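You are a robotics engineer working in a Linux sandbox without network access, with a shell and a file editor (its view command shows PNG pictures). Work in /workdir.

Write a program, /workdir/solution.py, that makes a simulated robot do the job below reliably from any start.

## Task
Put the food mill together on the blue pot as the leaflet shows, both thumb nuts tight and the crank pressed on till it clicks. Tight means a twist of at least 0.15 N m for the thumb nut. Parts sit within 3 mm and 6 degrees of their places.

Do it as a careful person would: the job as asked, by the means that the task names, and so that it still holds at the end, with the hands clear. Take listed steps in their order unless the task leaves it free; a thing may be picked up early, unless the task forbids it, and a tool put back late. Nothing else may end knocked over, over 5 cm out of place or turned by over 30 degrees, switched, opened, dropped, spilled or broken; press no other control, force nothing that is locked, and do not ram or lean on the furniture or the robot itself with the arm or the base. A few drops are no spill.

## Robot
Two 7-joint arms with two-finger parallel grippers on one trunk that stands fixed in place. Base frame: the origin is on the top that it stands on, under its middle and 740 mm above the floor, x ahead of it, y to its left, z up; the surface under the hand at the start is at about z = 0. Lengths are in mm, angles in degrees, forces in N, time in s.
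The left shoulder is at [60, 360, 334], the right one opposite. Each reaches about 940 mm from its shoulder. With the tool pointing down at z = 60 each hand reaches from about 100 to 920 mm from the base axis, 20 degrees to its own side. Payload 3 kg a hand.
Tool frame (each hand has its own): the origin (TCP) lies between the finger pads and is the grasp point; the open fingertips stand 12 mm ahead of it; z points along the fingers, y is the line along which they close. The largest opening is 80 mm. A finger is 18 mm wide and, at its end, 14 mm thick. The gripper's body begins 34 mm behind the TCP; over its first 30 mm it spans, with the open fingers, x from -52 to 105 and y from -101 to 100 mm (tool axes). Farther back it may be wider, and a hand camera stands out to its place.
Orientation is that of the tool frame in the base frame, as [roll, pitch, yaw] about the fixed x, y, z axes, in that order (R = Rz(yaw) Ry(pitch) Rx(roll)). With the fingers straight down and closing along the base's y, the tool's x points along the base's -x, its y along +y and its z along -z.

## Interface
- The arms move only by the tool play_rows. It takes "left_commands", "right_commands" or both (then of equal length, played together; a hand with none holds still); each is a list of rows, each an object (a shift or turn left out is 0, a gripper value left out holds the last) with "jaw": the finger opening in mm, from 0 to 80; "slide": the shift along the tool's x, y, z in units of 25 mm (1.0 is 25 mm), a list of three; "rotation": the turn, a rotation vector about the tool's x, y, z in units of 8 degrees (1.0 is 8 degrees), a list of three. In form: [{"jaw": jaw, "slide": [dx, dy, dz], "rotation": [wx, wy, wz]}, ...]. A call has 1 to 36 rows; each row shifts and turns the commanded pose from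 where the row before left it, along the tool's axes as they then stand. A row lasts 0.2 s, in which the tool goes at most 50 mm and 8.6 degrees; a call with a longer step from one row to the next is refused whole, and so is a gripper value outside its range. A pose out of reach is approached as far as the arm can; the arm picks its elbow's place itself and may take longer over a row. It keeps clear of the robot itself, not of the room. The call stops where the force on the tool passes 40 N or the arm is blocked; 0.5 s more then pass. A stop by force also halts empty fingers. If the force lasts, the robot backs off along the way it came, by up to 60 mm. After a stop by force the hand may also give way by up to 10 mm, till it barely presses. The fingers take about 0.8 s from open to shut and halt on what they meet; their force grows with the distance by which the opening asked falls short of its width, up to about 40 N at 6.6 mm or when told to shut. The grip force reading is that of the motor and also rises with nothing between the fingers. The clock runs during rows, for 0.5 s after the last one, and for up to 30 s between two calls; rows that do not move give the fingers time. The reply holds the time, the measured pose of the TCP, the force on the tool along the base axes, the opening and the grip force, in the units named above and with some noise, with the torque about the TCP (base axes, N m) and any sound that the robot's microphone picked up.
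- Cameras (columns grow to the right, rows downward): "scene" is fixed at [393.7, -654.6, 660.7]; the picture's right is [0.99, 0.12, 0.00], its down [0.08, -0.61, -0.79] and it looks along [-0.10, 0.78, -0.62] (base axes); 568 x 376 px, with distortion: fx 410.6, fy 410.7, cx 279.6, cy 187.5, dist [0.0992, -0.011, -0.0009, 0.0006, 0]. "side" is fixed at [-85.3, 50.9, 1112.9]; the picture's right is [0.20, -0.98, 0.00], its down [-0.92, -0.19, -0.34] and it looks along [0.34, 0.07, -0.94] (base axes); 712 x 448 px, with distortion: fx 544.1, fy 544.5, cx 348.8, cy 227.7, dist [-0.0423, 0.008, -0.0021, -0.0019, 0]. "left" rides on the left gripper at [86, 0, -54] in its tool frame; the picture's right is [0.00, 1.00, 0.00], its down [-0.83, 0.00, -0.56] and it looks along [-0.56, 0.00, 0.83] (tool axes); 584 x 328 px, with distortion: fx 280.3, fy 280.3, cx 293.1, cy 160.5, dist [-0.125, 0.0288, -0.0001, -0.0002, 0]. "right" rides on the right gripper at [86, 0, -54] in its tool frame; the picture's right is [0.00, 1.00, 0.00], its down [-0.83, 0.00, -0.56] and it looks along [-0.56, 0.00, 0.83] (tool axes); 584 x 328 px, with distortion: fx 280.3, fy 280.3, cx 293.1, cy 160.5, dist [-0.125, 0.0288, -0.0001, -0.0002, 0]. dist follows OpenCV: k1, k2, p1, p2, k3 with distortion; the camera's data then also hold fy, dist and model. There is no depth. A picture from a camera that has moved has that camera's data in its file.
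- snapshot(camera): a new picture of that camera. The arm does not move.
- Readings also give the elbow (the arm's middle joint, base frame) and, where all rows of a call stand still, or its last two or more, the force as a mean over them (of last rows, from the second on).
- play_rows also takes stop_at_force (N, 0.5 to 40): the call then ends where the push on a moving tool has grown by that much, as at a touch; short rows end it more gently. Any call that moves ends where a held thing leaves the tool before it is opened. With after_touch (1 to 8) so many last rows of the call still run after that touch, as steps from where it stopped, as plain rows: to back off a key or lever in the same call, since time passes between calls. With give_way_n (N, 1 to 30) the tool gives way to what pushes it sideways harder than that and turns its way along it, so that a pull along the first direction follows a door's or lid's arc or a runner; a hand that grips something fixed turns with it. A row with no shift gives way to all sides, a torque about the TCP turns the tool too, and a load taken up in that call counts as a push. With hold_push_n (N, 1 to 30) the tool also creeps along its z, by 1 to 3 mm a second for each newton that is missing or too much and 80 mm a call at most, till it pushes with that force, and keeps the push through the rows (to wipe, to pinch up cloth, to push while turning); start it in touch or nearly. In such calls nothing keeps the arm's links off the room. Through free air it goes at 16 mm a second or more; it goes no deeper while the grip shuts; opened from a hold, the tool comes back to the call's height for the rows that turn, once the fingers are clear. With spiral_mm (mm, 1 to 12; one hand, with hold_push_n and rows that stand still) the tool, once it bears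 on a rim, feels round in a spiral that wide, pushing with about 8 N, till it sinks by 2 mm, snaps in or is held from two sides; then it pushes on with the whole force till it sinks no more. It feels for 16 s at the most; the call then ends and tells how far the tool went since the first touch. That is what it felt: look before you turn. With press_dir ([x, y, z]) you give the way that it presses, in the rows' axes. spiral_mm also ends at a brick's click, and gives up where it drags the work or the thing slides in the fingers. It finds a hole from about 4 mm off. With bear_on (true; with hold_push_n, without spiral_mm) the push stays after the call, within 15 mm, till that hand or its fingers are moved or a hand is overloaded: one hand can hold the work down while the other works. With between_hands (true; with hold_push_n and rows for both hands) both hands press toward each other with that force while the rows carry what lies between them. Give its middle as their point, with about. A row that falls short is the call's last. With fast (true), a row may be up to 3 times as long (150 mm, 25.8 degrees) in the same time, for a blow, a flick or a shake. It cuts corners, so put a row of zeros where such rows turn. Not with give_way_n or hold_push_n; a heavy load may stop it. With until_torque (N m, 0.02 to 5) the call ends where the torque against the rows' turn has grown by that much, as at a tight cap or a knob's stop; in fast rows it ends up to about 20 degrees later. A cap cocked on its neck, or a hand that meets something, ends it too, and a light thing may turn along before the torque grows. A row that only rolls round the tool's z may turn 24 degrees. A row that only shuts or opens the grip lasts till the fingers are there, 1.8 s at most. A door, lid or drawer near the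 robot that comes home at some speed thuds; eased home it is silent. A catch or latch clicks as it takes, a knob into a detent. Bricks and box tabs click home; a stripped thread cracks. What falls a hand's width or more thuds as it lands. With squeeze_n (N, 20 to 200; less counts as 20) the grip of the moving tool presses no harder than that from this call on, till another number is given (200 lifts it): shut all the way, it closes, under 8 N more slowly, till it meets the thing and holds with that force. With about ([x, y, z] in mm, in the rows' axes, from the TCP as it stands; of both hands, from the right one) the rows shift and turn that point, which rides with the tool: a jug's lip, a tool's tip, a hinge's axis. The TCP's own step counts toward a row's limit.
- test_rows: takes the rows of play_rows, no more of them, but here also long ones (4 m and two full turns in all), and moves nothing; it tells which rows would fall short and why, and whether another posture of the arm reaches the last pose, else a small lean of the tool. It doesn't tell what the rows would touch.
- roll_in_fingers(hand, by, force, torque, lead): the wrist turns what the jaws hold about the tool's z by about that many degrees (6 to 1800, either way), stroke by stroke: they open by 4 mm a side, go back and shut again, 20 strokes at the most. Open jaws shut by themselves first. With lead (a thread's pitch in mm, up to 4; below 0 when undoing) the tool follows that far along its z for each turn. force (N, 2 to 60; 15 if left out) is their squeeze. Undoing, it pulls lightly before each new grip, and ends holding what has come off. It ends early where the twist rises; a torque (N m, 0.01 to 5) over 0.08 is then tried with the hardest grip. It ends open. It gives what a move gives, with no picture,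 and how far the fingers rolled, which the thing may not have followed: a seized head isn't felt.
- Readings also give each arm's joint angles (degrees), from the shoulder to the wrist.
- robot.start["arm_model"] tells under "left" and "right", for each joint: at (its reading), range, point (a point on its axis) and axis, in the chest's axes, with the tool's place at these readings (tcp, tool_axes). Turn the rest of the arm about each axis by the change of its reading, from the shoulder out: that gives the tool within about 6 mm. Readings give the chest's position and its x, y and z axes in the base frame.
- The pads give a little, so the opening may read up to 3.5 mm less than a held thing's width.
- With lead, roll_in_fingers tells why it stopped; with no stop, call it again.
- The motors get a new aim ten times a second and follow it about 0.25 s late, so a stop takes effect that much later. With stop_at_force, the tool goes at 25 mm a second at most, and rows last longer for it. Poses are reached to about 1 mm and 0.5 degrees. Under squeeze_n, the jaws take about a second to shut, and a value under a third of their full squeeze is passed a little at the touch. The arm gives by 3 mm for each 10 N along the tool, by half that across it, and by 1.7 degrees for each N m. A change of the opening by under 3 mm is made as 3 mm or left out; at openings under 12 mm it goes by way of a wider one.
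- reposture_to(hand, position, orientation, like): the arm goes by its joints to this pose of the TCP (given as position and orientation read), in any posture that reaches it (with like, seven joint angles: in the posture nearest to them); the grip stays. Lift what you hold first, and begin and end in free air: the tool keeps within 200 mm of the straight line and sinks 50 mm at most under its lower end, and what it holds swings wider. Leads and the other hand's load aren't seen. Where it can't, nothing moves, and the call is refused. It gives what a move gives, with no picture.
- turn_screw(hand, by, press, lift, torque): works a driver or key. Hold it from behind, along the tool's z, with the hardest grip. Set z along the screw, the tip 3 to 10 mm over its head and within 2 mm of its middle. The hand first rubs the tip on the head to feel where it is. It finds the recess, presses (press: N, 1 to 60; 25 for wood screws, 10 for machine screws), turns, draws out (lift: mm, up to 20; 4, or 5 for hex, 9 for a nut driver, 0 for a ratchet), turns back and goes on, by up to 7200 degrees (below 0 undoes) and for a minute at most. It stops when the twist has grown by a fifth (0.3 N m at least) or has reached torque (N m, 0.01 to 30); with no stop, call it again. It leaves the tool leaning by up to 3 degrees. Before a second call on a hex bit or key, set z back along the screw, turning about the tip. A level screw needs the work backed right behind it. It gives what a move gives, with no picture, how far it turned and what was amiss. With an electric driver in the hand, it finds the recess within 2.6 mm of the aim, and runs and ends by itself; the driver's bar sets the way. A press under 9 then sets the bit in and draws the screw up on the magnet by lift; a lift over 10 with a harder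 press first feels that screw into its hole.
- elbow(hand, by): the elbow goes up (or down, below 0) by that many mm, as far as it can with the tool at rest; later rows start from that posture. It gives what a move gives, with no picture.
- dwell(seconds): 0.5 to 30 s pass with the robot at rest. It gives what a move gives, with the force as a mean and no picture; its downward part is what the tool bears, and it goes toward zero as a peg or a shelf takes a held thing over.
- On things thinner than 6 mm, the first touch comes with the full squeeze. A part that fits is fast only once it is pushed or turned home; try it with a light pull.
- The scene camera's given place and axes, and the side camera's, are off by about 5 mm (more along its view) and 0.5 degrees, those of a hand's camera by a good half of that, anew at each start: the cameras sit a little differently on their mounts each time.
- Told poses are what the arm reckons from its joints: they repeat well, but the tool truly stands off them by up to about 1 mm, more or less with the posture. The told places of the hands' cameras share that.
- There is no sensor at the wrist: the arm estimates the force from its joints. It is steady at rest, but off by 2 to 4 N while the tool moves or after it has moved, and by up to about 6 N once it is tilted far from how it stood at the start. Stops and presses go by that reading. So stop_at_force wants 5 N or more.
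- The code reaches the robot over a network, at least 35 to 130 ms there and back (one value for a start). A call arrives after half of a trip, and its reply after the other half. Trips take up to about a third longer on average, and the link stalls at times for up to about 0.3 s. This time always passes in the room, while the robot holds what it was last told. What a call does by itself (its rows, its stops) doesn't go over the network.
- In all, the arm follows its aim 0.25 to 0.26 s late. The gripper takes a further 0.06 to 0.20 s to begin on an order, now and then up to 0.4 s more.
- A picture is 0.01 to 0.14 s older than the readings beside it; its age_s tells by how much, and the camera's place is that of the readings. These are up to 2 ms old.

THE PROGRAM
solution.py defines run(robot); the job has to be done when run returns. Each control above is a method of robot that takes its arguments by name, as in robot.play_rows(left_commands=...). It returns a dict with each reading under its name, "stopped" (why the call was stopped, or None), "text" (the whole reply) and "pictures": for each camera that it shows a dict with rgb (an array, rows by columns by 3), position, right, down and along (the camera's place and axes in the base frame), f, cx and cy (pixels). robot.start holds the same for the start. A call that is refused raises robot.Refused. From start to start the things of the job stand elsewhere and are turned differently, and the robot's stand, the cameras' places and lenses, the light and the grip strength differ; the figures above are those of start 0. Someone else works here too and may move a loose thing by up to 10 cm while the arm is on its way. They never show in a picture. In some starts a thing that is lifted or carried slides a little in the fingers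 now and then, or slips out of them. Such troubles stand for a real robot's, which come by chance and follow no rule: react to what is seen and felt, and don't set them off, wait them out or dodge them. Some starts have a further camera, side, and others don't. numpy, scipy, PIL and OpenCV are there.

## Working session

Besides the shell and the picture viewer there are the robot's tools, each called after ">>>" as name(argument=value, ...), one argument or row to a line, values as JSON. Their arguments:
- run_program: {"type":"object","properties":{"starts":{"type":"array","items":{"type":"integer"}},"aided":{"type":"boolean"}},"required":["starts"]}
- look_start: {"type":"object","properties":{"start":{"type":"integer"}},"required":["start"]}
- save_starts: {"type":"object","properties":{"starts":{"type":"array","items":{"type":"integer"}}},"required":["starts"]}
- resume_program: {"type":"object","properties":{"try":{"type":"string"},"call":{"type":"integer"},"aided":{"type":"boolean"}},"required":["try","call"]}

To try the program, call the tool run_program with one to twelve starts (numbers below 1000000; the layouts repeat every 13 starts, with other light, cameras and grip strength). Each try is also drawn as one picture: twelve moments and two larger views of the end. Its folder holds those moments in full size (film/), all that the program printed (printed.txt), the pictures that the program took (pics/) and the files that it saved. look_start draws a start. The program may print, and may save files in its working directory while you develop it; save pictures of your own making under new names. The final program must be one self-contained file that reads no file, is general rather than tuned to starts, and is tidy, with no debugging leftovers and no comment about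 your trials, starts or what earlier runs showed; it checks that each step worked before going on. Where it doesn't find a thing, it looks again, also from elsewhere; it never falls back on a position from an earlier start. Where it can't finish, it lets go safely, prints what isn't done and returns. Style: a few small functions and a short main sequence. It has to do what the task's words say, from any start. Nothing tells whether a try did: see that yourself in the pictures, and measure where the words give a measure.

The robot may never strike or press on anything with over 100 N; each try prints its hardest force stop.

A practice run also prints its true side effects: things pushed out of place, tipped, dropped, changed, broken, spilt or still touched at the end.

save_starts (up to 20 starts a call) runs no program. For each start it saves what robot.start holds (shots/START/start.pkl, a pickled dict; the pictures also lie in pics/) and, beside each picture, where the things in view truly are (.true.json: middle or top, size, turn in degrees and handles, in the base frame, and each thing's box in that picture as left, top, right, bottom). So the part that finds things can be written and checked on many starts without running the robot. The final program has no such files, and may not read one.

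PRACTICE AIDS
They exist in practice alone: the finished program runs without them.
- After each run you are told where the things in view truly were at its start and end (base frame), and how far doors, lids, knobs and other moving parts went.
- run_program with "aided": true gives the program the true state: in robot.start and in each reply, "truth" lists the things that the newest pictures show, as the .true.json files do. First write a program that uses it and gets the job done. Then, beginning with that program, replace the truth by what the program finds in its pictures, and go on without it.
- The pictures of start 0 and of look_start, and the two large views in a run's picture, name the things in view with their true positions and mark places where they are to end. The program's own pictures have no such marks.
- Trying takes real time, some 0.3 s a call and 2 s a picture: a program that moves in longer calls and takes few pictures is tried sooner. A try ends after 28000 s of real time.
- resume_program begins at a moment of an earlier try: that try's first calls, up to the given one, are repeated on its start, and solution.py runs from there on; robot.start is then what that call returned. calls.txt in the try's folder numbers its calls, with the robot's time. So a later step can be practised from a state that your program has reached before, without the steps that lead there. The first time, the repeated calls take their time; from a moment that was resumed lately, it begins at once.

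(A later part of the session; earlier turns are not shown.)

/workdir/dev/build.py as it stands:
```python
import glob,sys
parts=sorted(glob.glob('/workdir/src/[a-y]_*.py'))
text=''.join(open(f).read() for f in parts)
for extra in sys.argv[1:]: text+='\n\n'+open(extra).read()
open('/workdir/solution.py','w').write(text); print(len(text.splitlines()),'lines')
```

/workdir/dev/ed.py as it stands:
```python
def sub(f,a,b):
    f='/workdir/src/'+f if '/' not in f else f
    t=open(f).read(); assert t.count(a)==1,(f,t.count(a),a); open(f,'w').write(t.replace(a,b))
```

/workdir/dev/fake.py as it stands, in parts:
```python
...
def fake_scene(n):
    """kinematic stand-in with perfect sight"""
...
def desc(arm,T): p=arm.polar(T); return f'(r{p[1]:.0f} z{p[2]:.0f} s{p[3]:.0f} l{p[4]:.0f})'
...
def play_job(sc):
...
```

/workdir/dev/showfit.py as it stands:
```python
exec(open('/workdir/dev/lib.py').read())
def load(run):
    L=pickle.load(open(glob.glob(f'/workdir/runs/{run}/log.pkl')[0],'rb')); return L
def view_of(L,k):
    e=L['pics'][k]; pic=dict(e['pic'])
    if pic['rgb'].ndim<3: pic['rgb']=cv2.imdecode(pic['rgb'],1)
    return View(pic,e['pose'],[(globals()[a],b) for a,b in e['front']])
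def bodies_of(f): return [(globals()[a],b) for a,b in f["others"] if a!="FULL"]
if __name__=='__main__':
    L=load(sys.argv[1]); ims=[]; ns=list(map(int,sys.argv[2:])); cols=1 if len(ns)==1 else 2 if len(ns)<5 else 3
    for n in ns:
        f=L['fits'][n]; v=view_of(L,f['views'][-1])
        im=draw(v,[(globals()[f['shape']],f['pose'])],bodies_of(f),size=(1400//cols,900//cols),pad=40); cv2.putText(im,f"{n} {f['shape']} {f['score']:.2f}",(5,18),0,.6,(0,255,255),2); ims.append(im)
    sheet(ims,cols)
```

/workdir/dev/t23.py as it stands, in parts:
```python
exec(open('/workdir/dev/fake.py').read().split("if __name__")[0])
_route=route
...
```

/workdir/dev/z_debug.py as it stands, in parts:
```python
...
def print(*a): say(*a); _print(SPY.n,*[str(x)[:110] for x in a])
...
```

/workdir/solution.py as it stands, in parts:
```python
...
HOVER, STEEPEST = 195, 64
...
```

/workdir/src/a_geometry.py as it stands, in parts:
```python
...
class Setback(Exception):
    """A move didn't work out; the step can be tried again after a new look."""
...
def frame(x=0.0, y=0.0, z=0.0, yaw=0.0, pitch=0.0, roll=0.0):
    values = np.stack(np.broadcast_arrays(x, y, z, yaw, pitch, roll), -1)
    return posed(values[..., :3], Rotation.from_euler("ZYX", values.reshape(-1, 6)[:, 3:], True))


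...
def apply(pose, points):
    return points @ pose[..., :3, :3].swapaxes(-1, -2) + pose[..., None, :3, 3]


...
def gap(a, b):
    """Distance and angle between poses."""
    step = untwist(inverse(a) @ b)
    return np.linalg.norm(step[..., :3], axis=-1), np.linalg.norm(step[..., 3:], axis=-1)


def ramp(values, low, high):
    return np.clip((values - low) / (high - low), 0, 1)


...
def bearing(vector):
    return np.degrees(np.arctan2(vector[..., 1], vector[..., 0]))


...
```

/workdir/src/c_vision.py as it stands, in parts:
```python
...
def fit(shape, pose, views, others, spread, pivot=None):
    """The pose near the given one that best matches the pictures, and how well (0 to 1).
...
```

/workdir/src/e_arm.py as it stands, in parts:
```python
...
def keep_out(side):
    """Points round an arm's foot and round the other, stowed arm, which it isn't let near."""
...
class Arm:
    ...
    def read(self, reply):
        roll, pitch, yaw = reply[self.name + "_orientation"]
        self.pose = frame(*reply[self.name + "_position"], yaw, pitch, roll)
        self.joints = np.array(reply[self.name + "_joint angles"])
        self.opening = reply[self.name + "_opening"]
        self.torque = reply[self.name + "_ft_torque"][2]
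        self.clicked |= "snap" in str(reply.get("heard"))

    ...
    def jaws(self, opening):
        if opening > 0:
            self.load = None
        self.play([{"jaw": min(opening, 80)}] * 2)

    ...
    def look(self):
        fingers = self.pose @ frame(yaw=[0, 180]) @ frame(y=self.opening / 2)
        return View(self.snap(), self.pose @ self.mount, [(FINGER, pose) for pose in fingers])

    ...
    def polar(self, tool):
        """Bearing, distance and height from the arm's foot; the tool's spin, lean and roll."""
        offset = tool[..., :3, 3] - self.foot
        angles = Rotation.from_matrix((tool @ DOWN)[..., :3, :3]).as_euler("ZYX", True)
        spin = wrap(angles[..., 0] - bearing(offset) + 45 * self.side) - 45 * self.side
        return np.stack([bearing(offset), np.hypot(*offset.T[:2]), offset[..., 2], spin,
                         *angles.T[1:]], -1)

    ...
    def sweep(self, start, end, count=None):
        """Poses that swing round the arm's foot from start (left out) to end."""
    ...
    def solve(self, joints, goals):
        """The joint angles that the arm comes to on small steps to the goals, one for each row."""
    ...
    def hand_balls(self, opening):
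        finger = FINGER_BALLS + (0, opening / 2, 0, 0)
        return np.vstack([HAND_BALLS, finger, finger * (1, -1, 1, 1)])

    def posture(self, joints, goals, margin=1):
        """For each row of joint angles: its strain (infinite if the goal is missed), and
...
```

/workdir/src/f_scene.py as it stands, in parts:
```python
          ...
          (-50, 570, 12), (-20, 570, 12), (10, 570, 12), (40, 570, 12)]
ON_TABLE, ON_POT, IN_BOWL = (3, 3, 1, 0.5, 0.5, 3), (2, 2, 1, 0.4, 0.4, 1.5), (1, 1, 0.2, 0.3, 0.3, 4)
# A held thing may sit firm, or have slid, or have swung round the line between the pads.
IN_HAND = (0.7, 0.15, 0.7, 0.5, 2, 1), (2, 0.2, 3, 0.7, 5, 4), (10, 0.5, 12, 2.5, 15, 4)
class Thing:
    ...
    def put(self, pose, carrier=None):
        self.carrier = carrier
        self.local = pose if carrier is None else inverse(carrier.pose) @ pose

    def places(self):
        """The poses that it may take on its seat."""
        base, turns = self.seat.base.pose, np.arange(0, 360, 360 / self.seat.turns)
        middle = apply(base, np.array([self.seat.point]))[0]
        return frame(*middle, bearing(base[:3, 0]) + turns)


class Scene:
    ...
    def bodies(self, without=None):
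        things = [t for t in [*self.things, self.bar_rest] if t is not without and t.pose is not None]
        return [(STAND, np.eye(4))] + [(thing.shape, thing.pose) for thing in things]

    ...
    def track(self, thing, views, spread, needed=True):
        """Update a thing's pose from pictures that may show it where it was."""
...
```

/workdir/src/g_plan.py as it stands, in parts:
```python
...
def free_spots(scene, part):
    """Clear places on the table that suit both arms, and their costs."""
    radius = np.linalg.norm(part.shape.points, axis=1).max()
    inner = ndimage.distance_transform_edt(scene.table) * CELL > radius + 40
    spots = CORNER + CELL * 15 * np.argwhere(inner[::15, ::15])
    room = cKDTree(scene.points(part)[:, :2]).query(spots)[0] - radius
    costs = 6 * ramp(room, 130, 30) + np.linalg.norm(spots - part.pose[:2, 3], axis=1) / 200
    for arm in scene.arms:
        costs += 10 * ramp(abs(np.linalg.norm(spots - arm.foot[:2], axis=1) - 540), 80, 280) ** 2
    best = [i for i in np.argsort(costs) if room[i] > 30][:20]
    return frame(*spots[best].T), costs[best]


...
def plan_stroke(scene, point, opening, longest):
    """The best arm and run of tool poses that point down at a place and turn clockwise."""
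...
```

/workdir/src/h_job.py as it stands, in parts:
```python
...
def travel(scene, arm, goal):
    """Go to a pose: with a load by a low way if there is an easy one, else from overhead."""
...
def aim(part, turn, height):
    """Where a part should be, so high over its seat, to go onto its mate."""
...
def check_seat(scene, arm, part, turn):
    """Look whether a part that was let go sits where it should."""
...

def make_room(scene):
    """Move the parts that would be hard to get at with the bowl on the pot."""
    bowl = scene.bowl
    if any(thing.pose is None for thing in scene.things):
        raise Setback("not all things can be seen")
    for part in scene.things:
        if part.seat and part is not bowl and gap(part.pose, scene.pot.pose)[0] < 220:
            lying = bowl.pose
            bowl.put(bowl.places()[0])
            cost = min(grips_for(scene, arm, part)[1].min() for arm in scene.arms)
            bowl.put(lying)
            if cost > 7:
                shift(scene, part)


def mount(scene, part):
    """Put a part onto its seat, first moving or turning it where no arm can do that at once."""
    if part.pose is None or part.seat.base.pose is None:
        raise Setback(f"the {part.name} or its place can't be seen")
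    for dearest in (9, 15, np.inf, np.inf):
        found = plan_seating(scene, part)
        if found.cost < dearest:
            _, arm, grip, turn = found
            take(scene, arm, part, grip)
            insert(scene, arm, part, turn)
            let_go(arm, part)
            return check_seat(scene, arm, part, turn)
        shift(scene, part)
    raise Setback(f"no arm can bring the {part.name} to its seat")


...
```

```bash
cd /workdir && cat dev/z_debug.py dev/fake.py dev/t27.py; ls runs | tail -30; df -h . | tail -1
```

```text
# ---- development only
import pickle, time
LOG=[]; TRUTH={}
np.set_printoptions(precision=1,suppress=True,linewidth=200)
SHAPES={id(v):k for k,v in list(globals().items()) if isinstance(v,Shape)}
class Spy:
    def __init__(s,robot): s.r=robot; s.start=robot.start; s.Refused=robot.Refused; s.n=0; s.t=0; s.truth=[]; s.last=robot.start
    def __getattr__(s,k):
        def call(**a):
            s.n+=1; r=getattr(s.r,k)(**a); s.t=r.get('t',s.t)
            if 'left_position' in r: s.last=r
            if r.get('truth'): s.truth=r['truth']
            if r.get('stopped') and 'until_torque' not in a: say('  stop:',k,str(r['stopped'])[:90])
            if r.get('heard'): say('  heard',r['heard'])
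            return r
        return call
LOGF=open('log.txt','w'); _print=print
def say(*a): _print(f'[{SPY.n} {SPY.t:.0f}s]',*a,file=LOGF,flush=True)
def print(*a): say(*a); _print(SPY.n,*[str(x)[:110] for x in a])
def desc(arm,T): p=arm.polar(T); return f'(r{p[1]:.0f} z{p[2]:.0f} s{p[3]:.0f} l{p[4]:.0f})'
_View=View
class View(_View):
    def __init__(s,picture,pose,in_front=()):
        _View.__init__(s,picture,pose,in_front); s.k=len(PICS)
        PICS.append(dict(pic={k:(cv2.imencode('.png',v)[1] if k=='rgb' and v.dtype==np.uint8 else v) for k,v in picture.items()},pose=pose,front=[(SHAPES.get(id(a),"FULL"),b) for a,b in in_front],call=SPY.n,truth=SPY.truth))
PICS=[]
_fit=fit; QUIET=[0]
def fit(shape,pose,views,others,spread,pivot=None):
    p,sc=_fit(shape,pose,views,others,spread,pivot)
    if not QUIET[0]:
        LOG.append(dict(shape=SHAPES.get(id(shape),"FULL"),prior=pose,pose=p,score=sc,views=[v.k for v in views],others=[(SHAPES.get(id(a),"FULL"),b) for a,b in others],spread=spread,pivot=pivot,call=SPY.n))
        d=untwist(p@inverse(pose))[3:]
        say(f'    fit#{len(LOG)-1} {SHAPES.get(id(shape),"FULL")}{"*" if pivot is not None else ""} {sc:.2f} d',(p-pose)[:3,3],d,'at',p[:3,3],f'tilt {tilt(p):.1f}')
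    return p,sc
_search=search
def search(shape,*a):
    QUIET[0]=1; p=_search(shape,*a); QUIET[0]=0
    say('  search',SHAPES.get(id(shape),"FULL"),None if p is None else f'{p[:3,3]} yaw {bearing(p[:3,0]):.0f} tilt {tilt(p):.0f}'); return p
_plan=plan
def plan(scene,part,goals,*a):
    p=_plan(scene,part,goals,*a)
    say('plan',part.name,'seat' if len(goals)<20 else 'shift',None if p.arm is None else f'{p.cost:.1f} {p.arm.name} {desc(p.arm,part.pose@p.grip)} -> {desc(p.arm,goals[p.goal]@p.grip)}'); return p
_feel=Arm.feel
def feel(s,goal,step=2,force=6):
    r=_feel(s,goal,step,force); say('  feel',r,'left',(goal-s.pose)[:3,3],'F',SPY.last[s.name+'_contact_force']); return r
Arm.feel=feel
_jaws=Arm.jaws
def jaws(s,o):
    _jaws(s,o)
    if o==0 and STEP[0]!='tighten': say('  shut',s.opening)
Arm.jaws=jaws
_turn_nut=turn_nut
def turn_nut(arm,nut,deg):
    n=SPY.n; s=arm.polar(arm.pose)[3]; r=_turn_nut(arm,nut,deg)
    if SPY.n-n>3 or abs(r)>0.06: say(f'  turn {s-arm.polar(arm.pose)[3]:.0f}/{deg:.0f} twist {r:.2f} rest {arm.torque}',SPY.n-n,truth_of('thumb nut','mill bowl','enamel pot'))
    return r
def truth_of(*names): return [(x['name'][-4:],*x['centre'],x.get('yaw')) for n in names for x in SPY.truth if x['name']==n and (x['centre'][2]>30)]
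_attempt=attempt
def attempt(scene,step,*a):
    STEP[0]=step.__name__; STEP[1]+=1
    if RESUME and STEP[1]<RESUME['step']: return True
    if RESUME and STEP[1]==RESUME['step']: load_scene(scene,RESUME)
    say('STEP',STEP[1],step.__name__,*[x.name for x in a],truth_of('mill bowl','enamel pot'))
    pickle.dump(save_scene(scene),open(f'scene_{SPY.n}.pkl','wb'))
    return _attempt(scene,step,*a)
STEP=['',0]; RESUME=None
def save_scene(sc):
    ts=[*sc.things,sc.bar_rest]
    return dict(step=STEP[1],call=SPY.n,things=[(t.local,None if t.carrier is None else ts.index(t.carrier)) for t in ts],table=sc.table,surveys=sc.surveys,mounts=[a.mount for a in sc.arms],start={k:v for k,v in SPY.start.items() if k in('arm_model','chest position')})
def load_scene(sc,d):
    ts=[*sc.things,sc.bar_rest]
    for t,(l,c) in zip(ts,d['things']): t.local,t.carrier=l,None if c is None else ts[c]
    sc.table,sc.surveys=d['table'],d['surveys']
    for a,m in zip(sc.arms,d['mounts']): a.mount=m
_run=run
def run(robot):
    global SPY
    SPY=Spy(robot); t0=time.time()
    if RESUME: SPY.start={**RESUME['start'],**robot.start}
    try: _run(SPY)
    finally:
        print('END real',round(time.time()-t0),'cpu',round(time.process_time()))
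        pickle.dump(dict(fits=LOG,pics=PICS),open('log.pkl','wb'))
_follow=Arm.follow
def follow(s,poses,**k):
    j0=s.joints; p0=s.pose
    try: _follow(s,poses,**k)
    except Setback as e:
        if 'fell short' in str(e):
            say('  SHORT from',p0[:3,3],j0,'to',poses[-1][:3,3],'n',len(poses),'at',s.pose[:3,3],s.joints,gap(s.pose,poses[-1]))
            print(SPY.last['text'][-400:]); print(SPY.test_rows(**{s.name+'_commands':s.rows(line(s.pose,poses[-1],20)[:36])})['text'])
        raise
Arm.follow=follow
_survey=Scene.survey; RECOVERS=[0]; MAXREC=10
class Quit(Exception): pass
def survey(scene):
    RECOVERS[0]+=1
    if RECOVERS[0]>MAXREC: raise Quit()
    _survey(scene)
Scene.survey=survey
_run2=run
def run(robot):
    try: _run2(robot)
    except Quit: print('QUIT (debug limit)')
exec(open('/workdir/dev/bundle.py').read())
import json
NAMES={'leaflet':'leaflet','pot':'enamel pot','bowl':'mill bowl','sieve disc':'sieve disc','paddle':'mill paddle','spacer':'spacer sleeve','cross bar':'cross bar','thumb nut':'thumb nut','crank':'mill crank'}
class Fake:
    Refused=KeyError
    def __init__(s,start): s.start=start
def fake_scene(n):
    """kinematic stand-in with perfect sight"""
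    d=survey_data(100+(n-9)%13) if (n-9)%13<12 else None
    if d is None:
        st=pickle.load(open(f'shots/{n}/start.pkl','rb')); th={}
        for f in glob.glob(f'/workdir/shots/{n}/pics/*.true.json'):
            for t in json.load(open(f))['things']: th[(t['name'],tuple(t['centre']))]=t
        truth=list(th.values())
    else: st,truth=d['start'],d['truth']
    sc=Scene(Fake(st)); left=list(truth)
    for t in sc.things:
        k=next(x for x in left if x['name']==NAMES[t.name]); left.remove(k); t.put(truth_pose(k))
    sc.bar_rest.put(raised(sc.bar.pose,-14)); sc.surveys=1
    L=sc.leaflet.pose
    try: sc.table=pickle.load(open('v/tables.pkl','rb'))[n]
    except Exception: sc.table=np.zeros(CELLS,bool); sc.table[55:260,90:410]=True
    return sc
def _follow(self,poses,*a,**k):
    for p in poses:
        for q in line(self.pose,p,40,9):
            self.joints=self.solve(self.solve(self.joints[None],q[None]),q[None])[0]
        self.pose=p
    if not np.isfinite(self.posture(self.joints[None],self.pose[None])[0][0]): print('    !! short',self.name,self.pose[:3,3],self.joints)
Arm.follow=_follow
def _reposture(s,T,j):
    if s.load and VERB: print('    (overhead carry)',s.load.name)
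    j=np.array(j,float)[None]
    for i in range(3): j=s.solve(j,T[None])
    s.joints=j[0]; s.pose=T
Arm.reposture=_reposture
def why(arm,starts,joints,stages,opening,obs):
    for tools in arm.sweep(starts,stages[0],8): joints=arm.solve(joints,tools)
    out=[[] for _ in joints]
    for tools in stages:
        joints=arm.solve(arm.solve(joints,tools),tools); c,links=arm.posture(joints,tools); B=arm.hand_balls(opening)
        rl=(obs.query(links)[0]-56).min(1); C=apply(tools,B[:,:3]); rh=obs.query(C)[0]-B[:,3]; rt=(C[...,2]-B[:,3]).min(1)
        for k in range(len(joints)): out[k].append((c[k],rl[k],rh[k].min(),rt[k],rh[k].argmin()))
    return [f'{desc(arm,stages[-1][k])} strain {max(x[0] for x in o):.1f} links {min(x[1] for x in o):.0f} hand {min(x[2] for x in o):.0f} at {B[min(o,key=lambda x:x[2])[4]].round()} table {min(x[3] for x in o):.0f} j {joints[k].round()}' for k,o in enumerate(out)],np.array([min(min(x[1],x[2],x[3]) for x in o) for o in out])
Arm.feel=lambda s,g,step=2,force=6:(s.follow([g]),False)[1]
def _jaws(s,o):
    if o>0: s.load=None
    s.opening=min(o,80) if o>0 else getattr(s,'expect',0)
Arm.jaws=_jaws; Arm.look=lambda s:None
Scene.track=lambda *a,**k:None; Scene.track_load=lambda *a:True
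_grasp=grasp
def grasp(arm,part,grip): arm.expect=part.width; _grasp(arm,part,grip)
def check_seat(scene,arm,part,turn): part.put(aim(part,turn,0),part.seat.base)
def desc(arm,T): p=arm.polar(T); return f'(r{p[1]:.0f} z{p[2]:.0f} s{p[3]:.0f} l{p[4]:.0f})'
_plan=plan
def plan(scene,part,goals,*a):
    t=time.time(); p=_plan(scene,part,goals,*a)
    if VERB and (p.cost>6 or len(goals)>20): print('   ',part.name,'seat' if len(goals)<20 else 'shift',f'{time.time()-t:.1f}s',None if p.arm is None else f'{p.cost:.1f} {p.arm.name} {desc(p.arm,part.pose@p.grip)} -> {desc(p.arm,goals[p.goal]@p.grip)}')
    return p
VERB=True
def play_job(sc):
    for arm in sc.arms:
        for leg in arm.climb(): arm.follow(leg)
    clear_hands(sc)
    try: make_room(sc)
    except Setback as e: print('    SETBACK',e)
    for part in (sc.bowl,sc.disc,sc.paddle,sc.spacer,sc.bar,*sc.nuts,sc.crank):
        try:
            clear_hands(sc); [a.tried.clear() for a in sc.arms]
            if part is sc.crank:
                f=plan(sc,sc.bowl,sc.bowl.pose[None],np.zeros(1),(45,0),47); approach(sc,f.arm,sc.bowl,f.grip); clear_hands(sc)
            mount(sc,part)
            if part in sc.nuts:
                clear_hands(sc); arm,st=plan_stroke(sc,part.places()[0][:3,3]+(0,0,9),40,28); (len(st)<28 or tilt(st[0]@DOWN)>1) and print('    stroke',arm.name,len(st)*8,desc(arm,st[0])); arm.jaws(40); travel(sc,arm,raised(st[len(st)//2],50))
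        except Setback as e:
            print('    SETBACK',e); part.put(part.places()[0],part.seat.base)
            for arm in sc.arms:
                arm.load=None
                for leg in arm.climb(): arm.follow(leg)
if __name__=='__main__':
    for n in map(int,sys.argv[1:]): print('layout',n); play_job(fake_scene(n))
exec(open('/workdir/dev/showfit.py').read().split("if __name__")[0])
import collections
R=collections.defaultdict(list); rng=np.random.default_rng(0)
TIGHT,LOOSE=(1,1,.2,.3,.3,3),(2,2,4,3,3,3)
for run in sorted(glob.glob('/workdir/runs/03[69]_*')):
    L=load(run.split('/')[-1])
    for n,f in enumerate(L['fits']):
        if tuple(f['spread'])!=(1,1,1.5,1,1,3): continue
        v=view_of(L,f['views'][-1]); sh=globals()[f['shape']]; o=bodies_of(f); row=[]
        for wrong in (np.eye(4),frame(z=-6),frame(z=-15),frame(0,0,-4,rng.uniform(0,360))@frame(pitch=10)@frame(yaw=0),frame(40,0,0)):
            P=f['prior']@wrong
            if tilt(wrong)>1: a=rng.uniform(0,360); P=f['prior']@frame(0,0,-4,a)@frame(pitch=10)@frame(yaw=-a)
            p,s=fit(sh,P,[v],o,TIGHT); q,t=fit(sh,P,[v],o,LOOSE); row.append((s,t,gap(p,P)[0],gap(q,P)[0],tilt(inverse(P)@q)))
        R[f['shape']].append(row)
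pickle.dump(dict(R),open('v/seat.pkl','wb'))
for k,v in R.items():
    v=np.array(v); print(k,len(v))
    for i,name in enumerate('true z6 z15 tilt10 absent'.split()):
        e=v[:,i]; pc=lambda a:np.percentile(a,[0,50,100]).round(2)
        print('  ',name.ljust(7),'tight',pc(e[:,0]),'loose-tight',pc(e[:,1]-e[:,0]),'gap',pc(e[:,2]),'loosegap',pc(e[:,3]))
032_start1
032_start9
033_start0
034_start0
035_start0
035_start1
035_start10
035_start6
035_start7
035_start9
036_start11
036_start12
036_start2
036_start3
036_start4
036_start8
037_start3
038_start11
039_start13
039_start14
039_start15
039_start16
039_start17
039_start18
039_start19
039_start20
039_start21
039_start22
039_start23
039_start24
/dev/vda        252G  4.5G   77G   6% /
```

```bash
cd /workdir && grep -h -B1 "slipped\|shifted in" runs/03[2-9]*/log.txt | cut -c1-170 | head -60; grep -c "slipped" runs/03[2-9]*/log.txt; cat dev/ed.py
```

```text
[68 133s]   stop: play_rows stopped in row 10 (right hand): the held thing left the tool; the commanded pose is now th
[68 133s] Setback: the bowl slipped out of the fingers
--
[325 644s]   stop: play_rows stopped in row 5 (right hand): the held thing left the tool; the commanded pose is now the
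[325 644s] Setback: the cross bar slipped out of the fingers
--
[94 190s]   heard thud
[94 190s] Setback: the sieve disc slipped out of the fingers
--
[788 1576s]   stop: play_rows stopped in row 6 (left hand): the held thing left the tool; the commanded pose is now the 
[788 1576s] Setback: the crank slipped out of the fingers
--
[122 255s]   stop: play_rows stopped in row 5 (right hand): the held thing left the tool; the commanded pose is now the
[122 255s] Setback: the paddle slipped out of the fingers
--
[916 1857s]   stop: play_rows stopped in row 2 (left hand): the held thing left the tool; the commanded pose is now the 
[916 1857s] Setback: the crank slipped out of the fingers
--
[765 1487s]   stop: play_rows stopped in row 2 (right hand): the held thing left the tool; the commanded pose is now the
[765 1487s] Setback: the crank slipped out of the fingers
--
[68 130s]     fit#7 BOWL* 0.21 d [ 3.   7.4 -5.9] [ 0.4 -0.5 -2.9] at [406.7 173.8 190.9] tilt 0.3
[68 130s] Setback: the bowl has shifted in the fingers
--
[71 139s]   stop: play_rows stopped in row 3 (left hand): the held thing left the tool; the commanded pose is now the 
[71 139s] Setback: the bowl slipped out of the fingers
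--
[92 182s]   stop: play_rows stopped in row 2 (left hand): the held thing left the tool; the commanded pose is now the 
[92 182s] Setback: the sieve disc slipped out of the fingers
--
[475 963s]   stop: play_rows stopped in row 5 (left hand): the held thing left the tool; the commanded pose is now the 
[475 963s] Setback: the thumb nut slipped out of the fingers
runs/032_start1/log.txt:0
runs/032_start9/log.txt:0
runs/033_start0/log.txt:0
runs/034_start0/log.txt:0
runs/035_start0/log.txt:2
runs/035_start1/log.txt:0
runs/035_start10/log.txt:0
runs/035_start6/log.txt:0
runs/035_start7/log.txt:0
runs/035_start9/log.txt:1
runs/036_start11/log.txt:1
runs/036_start12/log.txt:1
runs/036_start2/log.txt:1
runs/036_start3/log.txt:0
runs/036_start4/log.txt:1
runs/036_start8/log.txt:0
runs/037_start3/log.txt:0
runs/038_start11/log.txt:0
runs/039_start13/log.txt:0
runs/039_start14/log.txt:1
runs/039_start15/log.txt:0
runs/039_start16/log.txt:0
runs/039_start17/log.txt:0
runs/039_start18/log.txt:1
runs/039_start19/log.txt:0
runs/039_start20/log.txt:0
runs/039_start21/log.txt:0
runs/039_start22/log.txt:0
runs/039_start23/log.txt:0
runs/039_start24/log.txt:1
def sub(f,a,b):
    f='/workdir/src/'+f if '/' not in f else f
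    t=open(f).read(); assert t.count(a)==1,(f,t.count(a),a); open(f,'w').write(t.replace(a,b))
```

```bash
cd /workdir && for f in runs/03[5-9]*/log.txt; do grep -n "slipped" $f | while IFS=: read n rest; do echo "== $f"; head -n $n $f | grep -E "plan |shut|slipped|stop:" | tail -4 | cut -c1-150; name=$(echo $rest | sed 's/.*the \(.*\) slipped.*/\1/'); tail -n +$n $f | grep -m1 "plan $name" | cut -c1-150; done; done 2>/dev/null | head -90
```

```text
== runs/035_start0/log.txt
[55 78s] plan bowl seat 2.7 right (r811 z66 s-42 l0) -> (r465 z125 s-42 l0)
[66 128s]   shut 2.0
[68 133s]   stop: play_rows stopped in row 10 (right hand): the held thing left the tool; the commanded pose is now th
[68 133s] Setback: the bowl slipped out of the fingers
[116 205s] plan bowl seat 2.9 left (r376 z65 s64 l-0) -> (r326 z126 s88 l0)
== runs/035_start0/log.txt
[313 624s] plan cross bar seat 7.3 right (r608 z28 s57 l7) -> (r521 z147 s7 l8)
[324 643s]   shut 23.8
[325 644s]   stop: play_rows stopped in row 5 (right hand): the held thing left the tool; the commanded pose is now the
[325 644s] Setback: the cross bar slipped out of the fingers
[373 712s] plan cross bar seat 6.9 right (r611 z28 s57 l15) -> (r520 z147 s7 l15)
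== runs/035_start9/log.txt
[81 158s] plan sieve disc seat 2.6 left (r710 z23 s82 l0) -> (r585 z86 s73 l0)
[92 186s]   shut 16.8
[94 190s]   stop: play_rows stopped in row 4 (left hand): the held thing left the tool; the commanded pose is now the 
[94 190s] Setback: the sieve disc slipped out of the fingers
[142 260s] plan sieve disc seat 2.7 left (r709 z24 s12 l0) -> (r584 z86 s3 l0)
== runs/036_start11/log.txt
[776 1552s] plan crank shift 21.8 left (r621 z19 s-20 l-31) -> (r464 z31 s29 l60)
[786 1572s]   shut 20.6
[788 1576s]   stop: play_rows stopped in row 6 (left hand): the held thing left the tool; the commanded pose is now the 
[788 1576s] Setback: the crank slipped out of the fingers
[836 1651s] plan crank seat None
== runs/036_start12/log.txt
[109 225s] plan paddle seat 4.6 right (r372 z80 s-13 l8) -> (r587 z149 s-29 l7)
[120 252s]   shut 8.0
[122 255s]   stop: play_rows stopped in row 5 (right hand): the held thing left the tool; the commanded pose is now the
[122 255s] Setback: the paddle slipped out of the fingers
[170 328s] plan paddle seat 3.6 right (r404 z82 s31 l0) -> (r591 z149 s60 l0)
== runs/036_start2/log.txt
[903 1828s] plan crank seat 2.9 left (r676 z27 s-171 l0) -> (r591 z190 s-157 l0)
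[914 1854s]   shut 21.3
[916 1857s]   stop: play_rows stopped in row 2 (left hand): the held thing left the tool; the commanded pose is now the 
[916 1857s] Setback: the crank slipped out of the fingers
== runs/036_start4/log.txt
[752 1464s] plan crank shift 23.4 right (r598 z19 s156 l-31) -> (r597 z31 s111 l60)
[763 1484s]   shut 20.4
[765 1487s]   stop: play_rows stopped in row 2 (right hand): the held thing left the tool; the commanded pose is now the
[765 1487s] Setback: the crank slipped out of the fingers
[813 1556s] plan crank seat None
== runs/039_start14/log.txt
[68 130s] plan bowl shift 13.8 left (r474 z262 s-101 l-1) -> (r462 z65 s-97 l0)
[70 138s] plan bowl shift 11.8 left (r465 z118 s-97 l0) -> (r449 z65 s-59 l0)
[71 139s]   stop: play_rows stopped in row 3 (left hand): the held thing left the tool; the commanded pose is now the 
[71 139s] Setback: the bowl slipped out of the fingers
[117 206s] plan bowl seat 2.7 left (r448 z64 s-123 l0) -> (r412 z127 s-162 l0)
== runs/039_start18/log.txt
[81 154s] plan sieve disc seat 2.6 left (r610 z24 s-26 l0) -> (r579 z86 s-32 l0)
[90 179s]   shut 17.2
[92 182s]   stop: play_rows stopped in row 2 (left hand): the held thing left the tool; the commanded pose is now the 
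[92 182s] Setback: the sieve disc slipped out of the fingers
== runs/039_start24/log.txt
[463 926s] plan thumb nut seat 5.3 left (r431 z16 s-16 l8) -> (r373 z165 s-8 l7)
[474 961s]   shut 24.8
[475 963s]   stop: play_rows stopped in row 5 (left hand): the held thing left the tool; the commanded pose is now the 
[475 963s] Setback: the thumb nut slipped out of the fingers
```

```bash
cd /workdir && sed -n 60,75p runs/035_start0/calls.txt | cut -c1-260; ls runs/039_start24
```

```text
60 120.1 s snapshot
61 122.1 s play_rows
62 122.8 s play_rows
63 123.5 s play_rows
64 123.6 s snapshot
65 127.1 s play_rows
66 128.5 s play_rows
67 130.2 s play_rows
68 133.2 s play_rows
69 134.2 s play_rows
70 135.3 s play_rows
71 136.9 s play_rows
72 139.6 s reposture_to
73 142.8 s reposture_to
74 145.4 s reposture_to
75 146.3 s play_rows
calls.txt
film
film.png
log.pkl
log.txt
pics
printed.txt
scene_0.pkl
scene_108.pkl
scene_136.pkl
scene_166.pkl
scene_195.pkl
scene_224.pkl
scene_436.pkl
scene_55.pkl
scene_77.pkl
solution.py
```

```bash
cd /workdir && cp -r src src_bak3 && cat > /tmp/e1.py <<'EOF'
exec(open('/workdir/dev/ed.py').read())
t=open('/workdir/src/h_job.py').read()
a=t.index('def check_seat'); b=t.index('def make_room')
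t=t[:a]+'''def check_seat(scene, arm, part, turns):
    """Look whether a part sits on its seat at one of these turns, and not high or askew."""
    view, base = arm.look(), part.seat.base
    for turn in turns:
        part.put(aim(part, turn, 0), base)
        scene.track(base, [view], ON_POT, False)
        place, others = aim(part, turn, 0), scene.bodies(part)
        pose, score = fit(part.shape, place, [view], others, IN_BOWL)
        askew = fit(part.shape, place, [view], others, ASKEW)[1]
        if score > max(0.45, askew - 0.13) and gap(pose, place)[0] < 4.5:
            return part.put(frame(*pose[:2, 3], place[2, 3], bearing(pose[:3, 0])), base)
    part.put(None)
    raise Setback(f"the {part.name} doesn't sit on its seat")


def inspect(scene, part):
    """Look from above whether a part that isn't on the table has got onto its seat."""
    arm, (tool,) = plan_stroke(scene, np.r_[part.places()[0][:2, 3], HOVER + 35], 80, 1)
    arm.jaws(80)
    travel(scene, arm, tool)
    check_seat(scene, arm, part, range(part.seat.turns))


'''+t[b:]
open('/workdir/src/h_job.py','w').write(t)
sub('h_job.py','''    if part.pose is None or part.seat.base.pose is None:
        raise Setback(f"the {part.name} or its place can't be seen")
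''','''    if scene.pot.pose is None:
        raise Setback("the pot can't be seen")
    if part.pose is None:
        return inspect(scene, part)
''')
sub('h_job.py','return check_seat(scene, arm, part, turn)','return check_seat(scene, arm, part, [turn])')
sub('f_scene.py','''ON_TABLE, ON_POT, IN_BOWL = (3, 3, 1, 0.5, 0.5, 3), (2, 2, 1, 0.4, 0.4, 1.5), (1, 1, 0.2, 0.3, 0.3, 4)
''','''ON_TABLE, ON_POT = (3, 3, 1, 0.5, 0.5, 3), (2, 2, 1, 0.4, 0.4, 1.5)
IN_BOWL, ASKEW = (1, 1, 0.2, 0.3, 0.3, 4), (2, 2, 4, 3, 3, 4)
''')
sub('/workdir/dev/fake.py','def check_seat(scene,arm,part,turn): part.put(aim(part,turn,0),part.seat.base)','def check_seat(scene,arm,part,turn): part.put(aim(part,turn[0],0),part.seat.base)')
EOF
python /tmp/e1.py && export OMP_NUM_THREADS=1 OPENBLAS_NUM_THREADS=1 && (timeout 560 python dev/fake.py 0 1 2 3 4 > /tmp/f1.txt 2>&1 & timeout 560 python dev/fake.py 7 8 10 11 12 > /tmp/f2.txt 2>&1; wait); cat /tmp/f1.txt /tmp/f2.txt | cut -c1-140
```

```text
layout 0
    crank shift 0.7s 24.6 left (r394 z19 s-163 l-31) -> (r482 z32 s110 l60)
    sieve disc seat 2.7s None
    sieve disc shift 2.1s 17.1 left (r495 z23 s87 l15) -> (r694 z23 s94 l15)
    (overhead carry) sieve disc
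    paddle seat 8.0s 6.8 right (r325 z82 s-16 l30) -> (r523 z149 s-84 l30)
    spacer seat 7.4s 8.1 right (r537 z14 s118 l0) -> (r523 z132 s116 l0)
    cross bar seat 0.5s 7.7 right (r609 z26 s57 l8) -> (r523 z147 s6 l8)
    thumb nut seat 17.7s 7.5 right (r483 z14 s34 l0) -> (r620 z164 s15 l0)
    (overhead carry) thumb nut
    stroke right 88 (r620 z161 s-47 l30)
    thumb nut seat 38.4s 6.5 right (r397 z19 s-49 l15) -> (r425 z168 s-73 l15)
    crank seat 6.5s 8.0 right (r358 z18 s22 l8) -> (r523 z179 s-44 l8)
layout 1
    sieve disc seat 16.7s 6.4 right (r367 z23 s91 l8) -> (r631 z86 s76 l8)
    (overhead carry) sieve disc
    crank seat 0.3s None
    crank shift 0.6s 25.2 left (r618 z19 s-205 l-31) -> (r464 z32 s29 l60)
    (overhead carry) crank
layout 2
    thumb nut shift 7.5s 13.5 left (r417 z19 s-106 l15) -> (r672 z19 s-120 l15)
    crank seat 0.3s None
    crank shift 0.3s None
    crank shift 0.6s 21.7 left (r628 z17 s16 l6) -> (r615 z17 s-71 l6)
    crank seat 0.3s None
    crank shift 0.8s 24.2 left (r555 z19 s-69 l-31) -> (r551 z31 s-36 l60)
layout 3
    paddle seat 4.7s 9.4 right (r531 z82 s-117 l15) -> (r715 z149 s-66 l15)
    paddle shift 3.2s 26.8 left (r191 z82 s45 l60) -> (r530 z82 s94 l60)
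    thumb nut seat 12.4s 7.0 right (r625 z19 s-97 l23) -> (r786 z168 s-101 l22)
    crank seat 0.2s None
    crank shift 0.5s 28.6 right (r728 z19 s-50 l-31) -> (r623 z32 s-112 l60)
    (overhead carry) crank
layout 4
    paddle seat 6.8s 6.7 left (r450 z82 s73 l22) -> (r526 z149 s98 l22)
    thumb nut seat 10.0s 9.4 right (r442 z19 s-91 l38) -> (r759 z168 s-98 l38)
    thumb nut shift 14.2s 15.7 right (r442 z19 s-81 l38) -> (r393 z19 s-80 l37)
    thumb nut seat 13.8s 6.5 right (r393 z16 s100 l8) -> (r759 z165 s92 l8)
    SETBACK there is no free way for the right hand
    crank seat 0.6s None
    crank shift 0.6s None
    crank shift 1.6s 20.1 right (r557 z16 s-8 l1) -> (r563 z16 s-21 l1)
    crank seat 0.3s None
    crank shift 1.4s 24.9 right (r598 z19 s156 l-31) -> (r489 z31 s-113 l60)
```

```bash
cd /workdir && export OMP_NUM_THREADS=1 OPENBLAS_NUM_THREADS=1 && (nohup python -u dev/fake.py 7 8 10 11 12 5 6 9 > /tmp/f2.txt 2>&1 &) ; cat > dev/t28.py <<'EOF'
import sys
exec(open('/workdir/dev/fake.py').read().split("if __name__")[0])
_route=route
def route(arm,end,obs,ms=10):
    r=_route(arm,end,obs,ms)
    if r is None and ms==10:
        print('   NO ROUTE',arm.name,desc(arm,arm.pose),arm.joints.round(),'->',desc(arm,end),arm.polar(end).round(),arm.polar(arm.pose).round(),arm.load and arm.load.name)
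        pickle.dump(dict(pose=arm.pose,joints=arm.joints,end=end,pts=obs.data,name=arm.name,opening=arm.opening),open('/tmp/noroute.pkl','wb'))
        joints=arm.joints[None]
        for tool in arm.sweep(arm.pose,end):
            joints=arm.solve(joints,tool[None]); st,links=arm.posture(joints,tool[None]); B=arm.hand_balls(arm.opening)
            print('     ',desc(arm,tool),joints[0].round(),st.round(1),'links',(obs.query(links[0])[0]-56).min().round(),'hand',(obs.query(apply(tool,B[:,:3]))[0]-B[:,3]).min().round(),'keep',(arm.keep_out.query(links[0])[0]-56).min().round())
    return r
play_job(fake_scene(int(sys.argv[1])))
EOF
timeout 500 python -u dev/t28.py 4 | cut -c1-170
```

```text
    paddle seat 6.9s 6.7 left (r450 z82 s73 l22) -> (r526 z149 s98 l22)
    thumb nut seat 10.7s 9.4 right (r442 z19 s-91 l38) -> (r759 z168 s-98 l38)
    thumb nut shift 15.6s 15.7 right (r442 z19 s-81 l38) -> (r393 z19 s-80 l37)
    thumb nut seat 15.6s 6.5 right (r393 z16 s100 l8) -> (r759 z165 s92 l8)
   NO ROUTE right (r450 z380 s98 l0) [ 65. -19.  -0. 132.   0.  67. -98.] -> (r391 z105 s98 l8) [ 77. 391. 105.  98.   8.   0.] [ 65. 450. 380.  98.   0.   0.] None
      (r443 z349 s98 l1) [ 66. -19.   1. 136.  -1.  62. -98.] [0.] links 56.0 hand 168.0 keep 169.0
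      (r437 z319 s98 l2) [ 66. -18.   2. 140.  -1.  58. -97.] [0.] links 43.0 hand 153.0 keep 157.0
      (r430 z288 s98 l3) [ 67. -17.   3. 144.  -2.  53. -96.] [0.1] links 31.0 hand 138.0 keep 146.0
      (r424 z258 s98 l3) [ 67. -16.   4. 148.  -3.  47. -95.] [0.1] links 20.0 hand 124.0 keep 135.0
      (r417 z227 s98 l4) [ 68. -13.   5. 151.  -4.  42. -94.] [0.2] links 11.0 hand 109.0 keep 122.0
      (r411 z197 s98 l5) [ 68. -10.   7. 153.  -6.  37. -92.] [0.3] links 6.0 hand 94.0 keep 111.0
      (r404 z166 s98 l6) [ 67.  -7.   8. 155.  -9.  31. -89.] [0.4] links 4.0 hand 80.0 keep 104.0
      (r398 z135 s98 l7) [ 67.  -2.   9. 157. -15.  25. -84.] [0.5] links 8.0 hand 66.0 keep 100.0
      (r391 z105 s98 l8) [ 67.   3.   9. 157. -23.  20. -77.] [0.5] links 19.0 hand 47.0 keep 100.0
    SETBACK there is no free way for the right hand
    crank seat 0.6s None
    crank shift 0.6s None
    crank shift 1.8s 20.1 right (r557 z16 s-8 l1) -> (r563 z16 s-21 l1)
    crank seat 0.3s None
    crank shift 1.4s 24.9 right (r598 z19 s156 l-31) -> (r489 z31 s-113 l60)
```

```bash
cd /workdir && cat > /tmp/e2.py <<'EOF'
exec(open('/workdir/dev/ed.py').read())
sub('g_plan.py','''    costs = 6 * ramp(room, 130, 30) + np.linalg.norm(spots - part.pose[:2, 3], axis=1) / 200
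''','''    costs = 6 * ramp(room, 130, 30) + 6 * ramp(np.linalg.norm(spots, axis=1), 350, 150)
    costs += np.linalg.norm(spots - part.pose[:2, 3], axis=1) / 200
''')
EOF
python /tmp/e2.py; export OMP_NUM_THREADS=1 OPENBLAS_NUM_THREADS=1; timeout 500 python -u dev/t28.py 4 | cut -c1-170; sleep 240; cut -c1-140 /tmp/f2.txt
```

```text
    paddle seat 6.6s 6.7 left (r450 z82 s73 l22) -> (r526 z149 s98 l22)
    thumb nut seat 10.7s 9.4 right (r442 z19 s-91 l38) -> (r759 z168 s-98 l38)
    thumb nut shift 19.7s 16.1 right (r442 z19 s-71 l23) -> (r477 z19 s-73 l22)
    crank seat 0.6s None
    crank shift 0.6s None
    crank shift 2.2s 21.2 right (r557 z16 s-8 l1) -> (r563 z16 s-21 l1)
    crank seat 0.3s None
    crank shift 1.5s 26.0 right (r598 z19 s156 l-31) -> (r489 z31 s-113 l60)
layout 7
    paddle seat 10.7s 6.8 right (r313 z82 s-24 l30) -> (r575 z149 s-58 l30)
    spacer seat 10.9s 11.3 right (r257 z17 s-9 l38) -> (r577 z135 s-48 l38)
    spacer shift 3.5s 7.1 left (r716 z14 s42 l0) -> (r440 z14 s56 l0)
    spacer seat 19.8s 6.6 right (r472 z14 s41 l0) -> (r575 z132 s42 l0)
    cross bar seat 0.5s 8.1 right (r510 z26 s57 l-7) -> (r575 z147 s22 l-7)
    thumb nut seat 7.4s 10.7 right (r209 z19 s1 l45) -> (r667 z168 s-72 l45)
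    thumb nut shift 3.3s 8.3 left (r541 z14 s-56 l0) -> (r440 z15 s-44 l0)
    thumb nut seat 20.6s 9.5 right (r472 z19 s-69 l45) -> (r667 z168 s-72 l45)
    stroke right 88 (r667 z161 s113 l-30)
    crank seat 0.2s None
    crank shift 0.2s None
    crank shift 0.9s 20.7 right (r331 z18 s-30 l16) -> (r484 z18 s-51 l16)
    crank seat 0.4s None
    crank shift 1.5s 19.0 left (r420 z19 s-137 l-31) -> (r412 z31 s-33 l60)
layout 8
    sieve disc shift 2.1s 20.7 left (r669 z23 s81 l38) -> (r566 z23 s55 l38)
    thumb nut shift 10.2s 10.5 left (r687 z19 s54 l7) -> (r565 z19 s68 l8)
    paddle seat 3.7s 6.5 right (r306 z82 s-5 l30) -> (r339 z149 s10 l30)
    spacer seat 1.8s 12.8 right (r195 z17 s-12 l45) -> (r343 z135 s-10 l45)
    spacer shift 2.8s 13.3 right (r196 z17 s-12 l53) -> (r560 z17 s-32 l53)
    cross bar seat 0.4s 8.8 right (r365 z26 s-90 l30) -> (r339 z147 s-30 l30)
    thumb nut seat 6.0s 9.2 right (r497 z19 s-15 l38) -> (r258 z168 s-1 l38)
    thumb nut shift 2.8s 4.9 right (r497 z14 s35 l0) -> (r595 z14 s42 l0)
    crank seat 0.2s None
    crank shift 1.0s None
    crank shift 0.8s 14.9 right (r380 z16 s117 l1) -> (r658 z16 s-6 l1)
    crank seat 0.2s None
    crank shift 0.7s 13.4 left (r412 z19 s-111 l-31) -> (r398 z31 s-108 l60)
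layout 10
    sieve disc seat 7.0s None
    sieve disc shift 4.8s 9.9 right (r291 z23 s2 l30) -> (r472 z23 s6 l30)
    paddle seat 4.8s 7.4 right (r466 z82 s-11 l30) -> (r270 z149 s5 l30)
    cross bar seat 0.3s 10.0 right (r424 z26 s-78 l30) -> (r270 z147 s-15 l30)
    cross bar shift 0.8s 8.4 right (r424 z26 s102 l0) -> (r522 z15 s122 l0)
    thumb nut seat 6.0s 9.1 left (r686 z17 s103 l38) -> (r662 z166 s98 l37)
    thumb nut shift 3.7s 6.4 left (r686 z16 s-76 l-7) -> (r481 z16 s-55 l-8)
    thumb nut seat 13.9s 7.9 left (r481 z19 s75 l30) -> (r662 z168 s78 l30)
    stroke left 120 (r662 z160 s-9 l-15)
    crank seat 0.2s None
    crank shift 0.2s None
    crank shift 0.5s 21.8 right (r292 z18 s111 l-14) -> (r537 z18 s-13 l-14)
    (overhead carry) crank
    (overhead carry) crank
    crank seat 0.2s None
    crank shift 1.5s 15.0 right (r567 z19 s164 l-31) -> (r561 z31 s37 l60)
layout 11
    thumb nut seat 3.3s 12.3 right (r159 z19 s-7 l45) -> (r659 z168 s-59 l45)
    thumb nut shift 4.8s 15.0 left (r575 z19 s106 l53) -> (r431 z19 s43 l53)
    thumb nut seat 26.8s 6.7 right (r358 z19 s-28 l15) -> (r659 z168 s-99 l15)
    crank seat 0.3s None
    crank shift 0.9s 28.7 right (r207 z19 s-130 l-31) -> (r311 z32 s-57 l60)
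    (overhead carry) crank
layout 12
```

```bash
cd /workdir && sleep 200; sed -n '/layout 12/,$p' /tmp/f2.txt | cut -c1-140; pkill -f dev/fake.py; python dev/build.py dev/z_debug.py && python -c "import ast;ast.parse(open('solution.py').read())"
```

```text
layout 12
    spacer seat 2.8s 8.2 right (r718 z16 s162 l-8) -> (r585 z134 s151 l-7)
    thumb nut seat 12.1s 6.0 right (r686 z14 s-10 l0) -> (r677 z164 s18 l0)
    crank seat 0.2s None
    crank shift 0.2s None
    crank shift 1.2s 20.0 left (r486 z19 s-90 l1) -> (r554 z20 s7 l1)
    (overhead carry) crank
    crank seat 0.3s None
    crank shift 2.5s 17.7 right (r442 z19 s97 l-31) -> (r396 z31 s11 l60)
layout 5
    crank seat 0.2s None
    crank shift 0.6s None
    crank shift 0.9s 17.1 left (r515 z16 s-120 l1) -> (r504 z16 s19 l1)
    crank seat 0.3s None
    crank shift 0.8s 20.7 left (r502 z19 s-167 l-31) -> (r432 z31 s-118 l60)
layout 6
1477 lines
```

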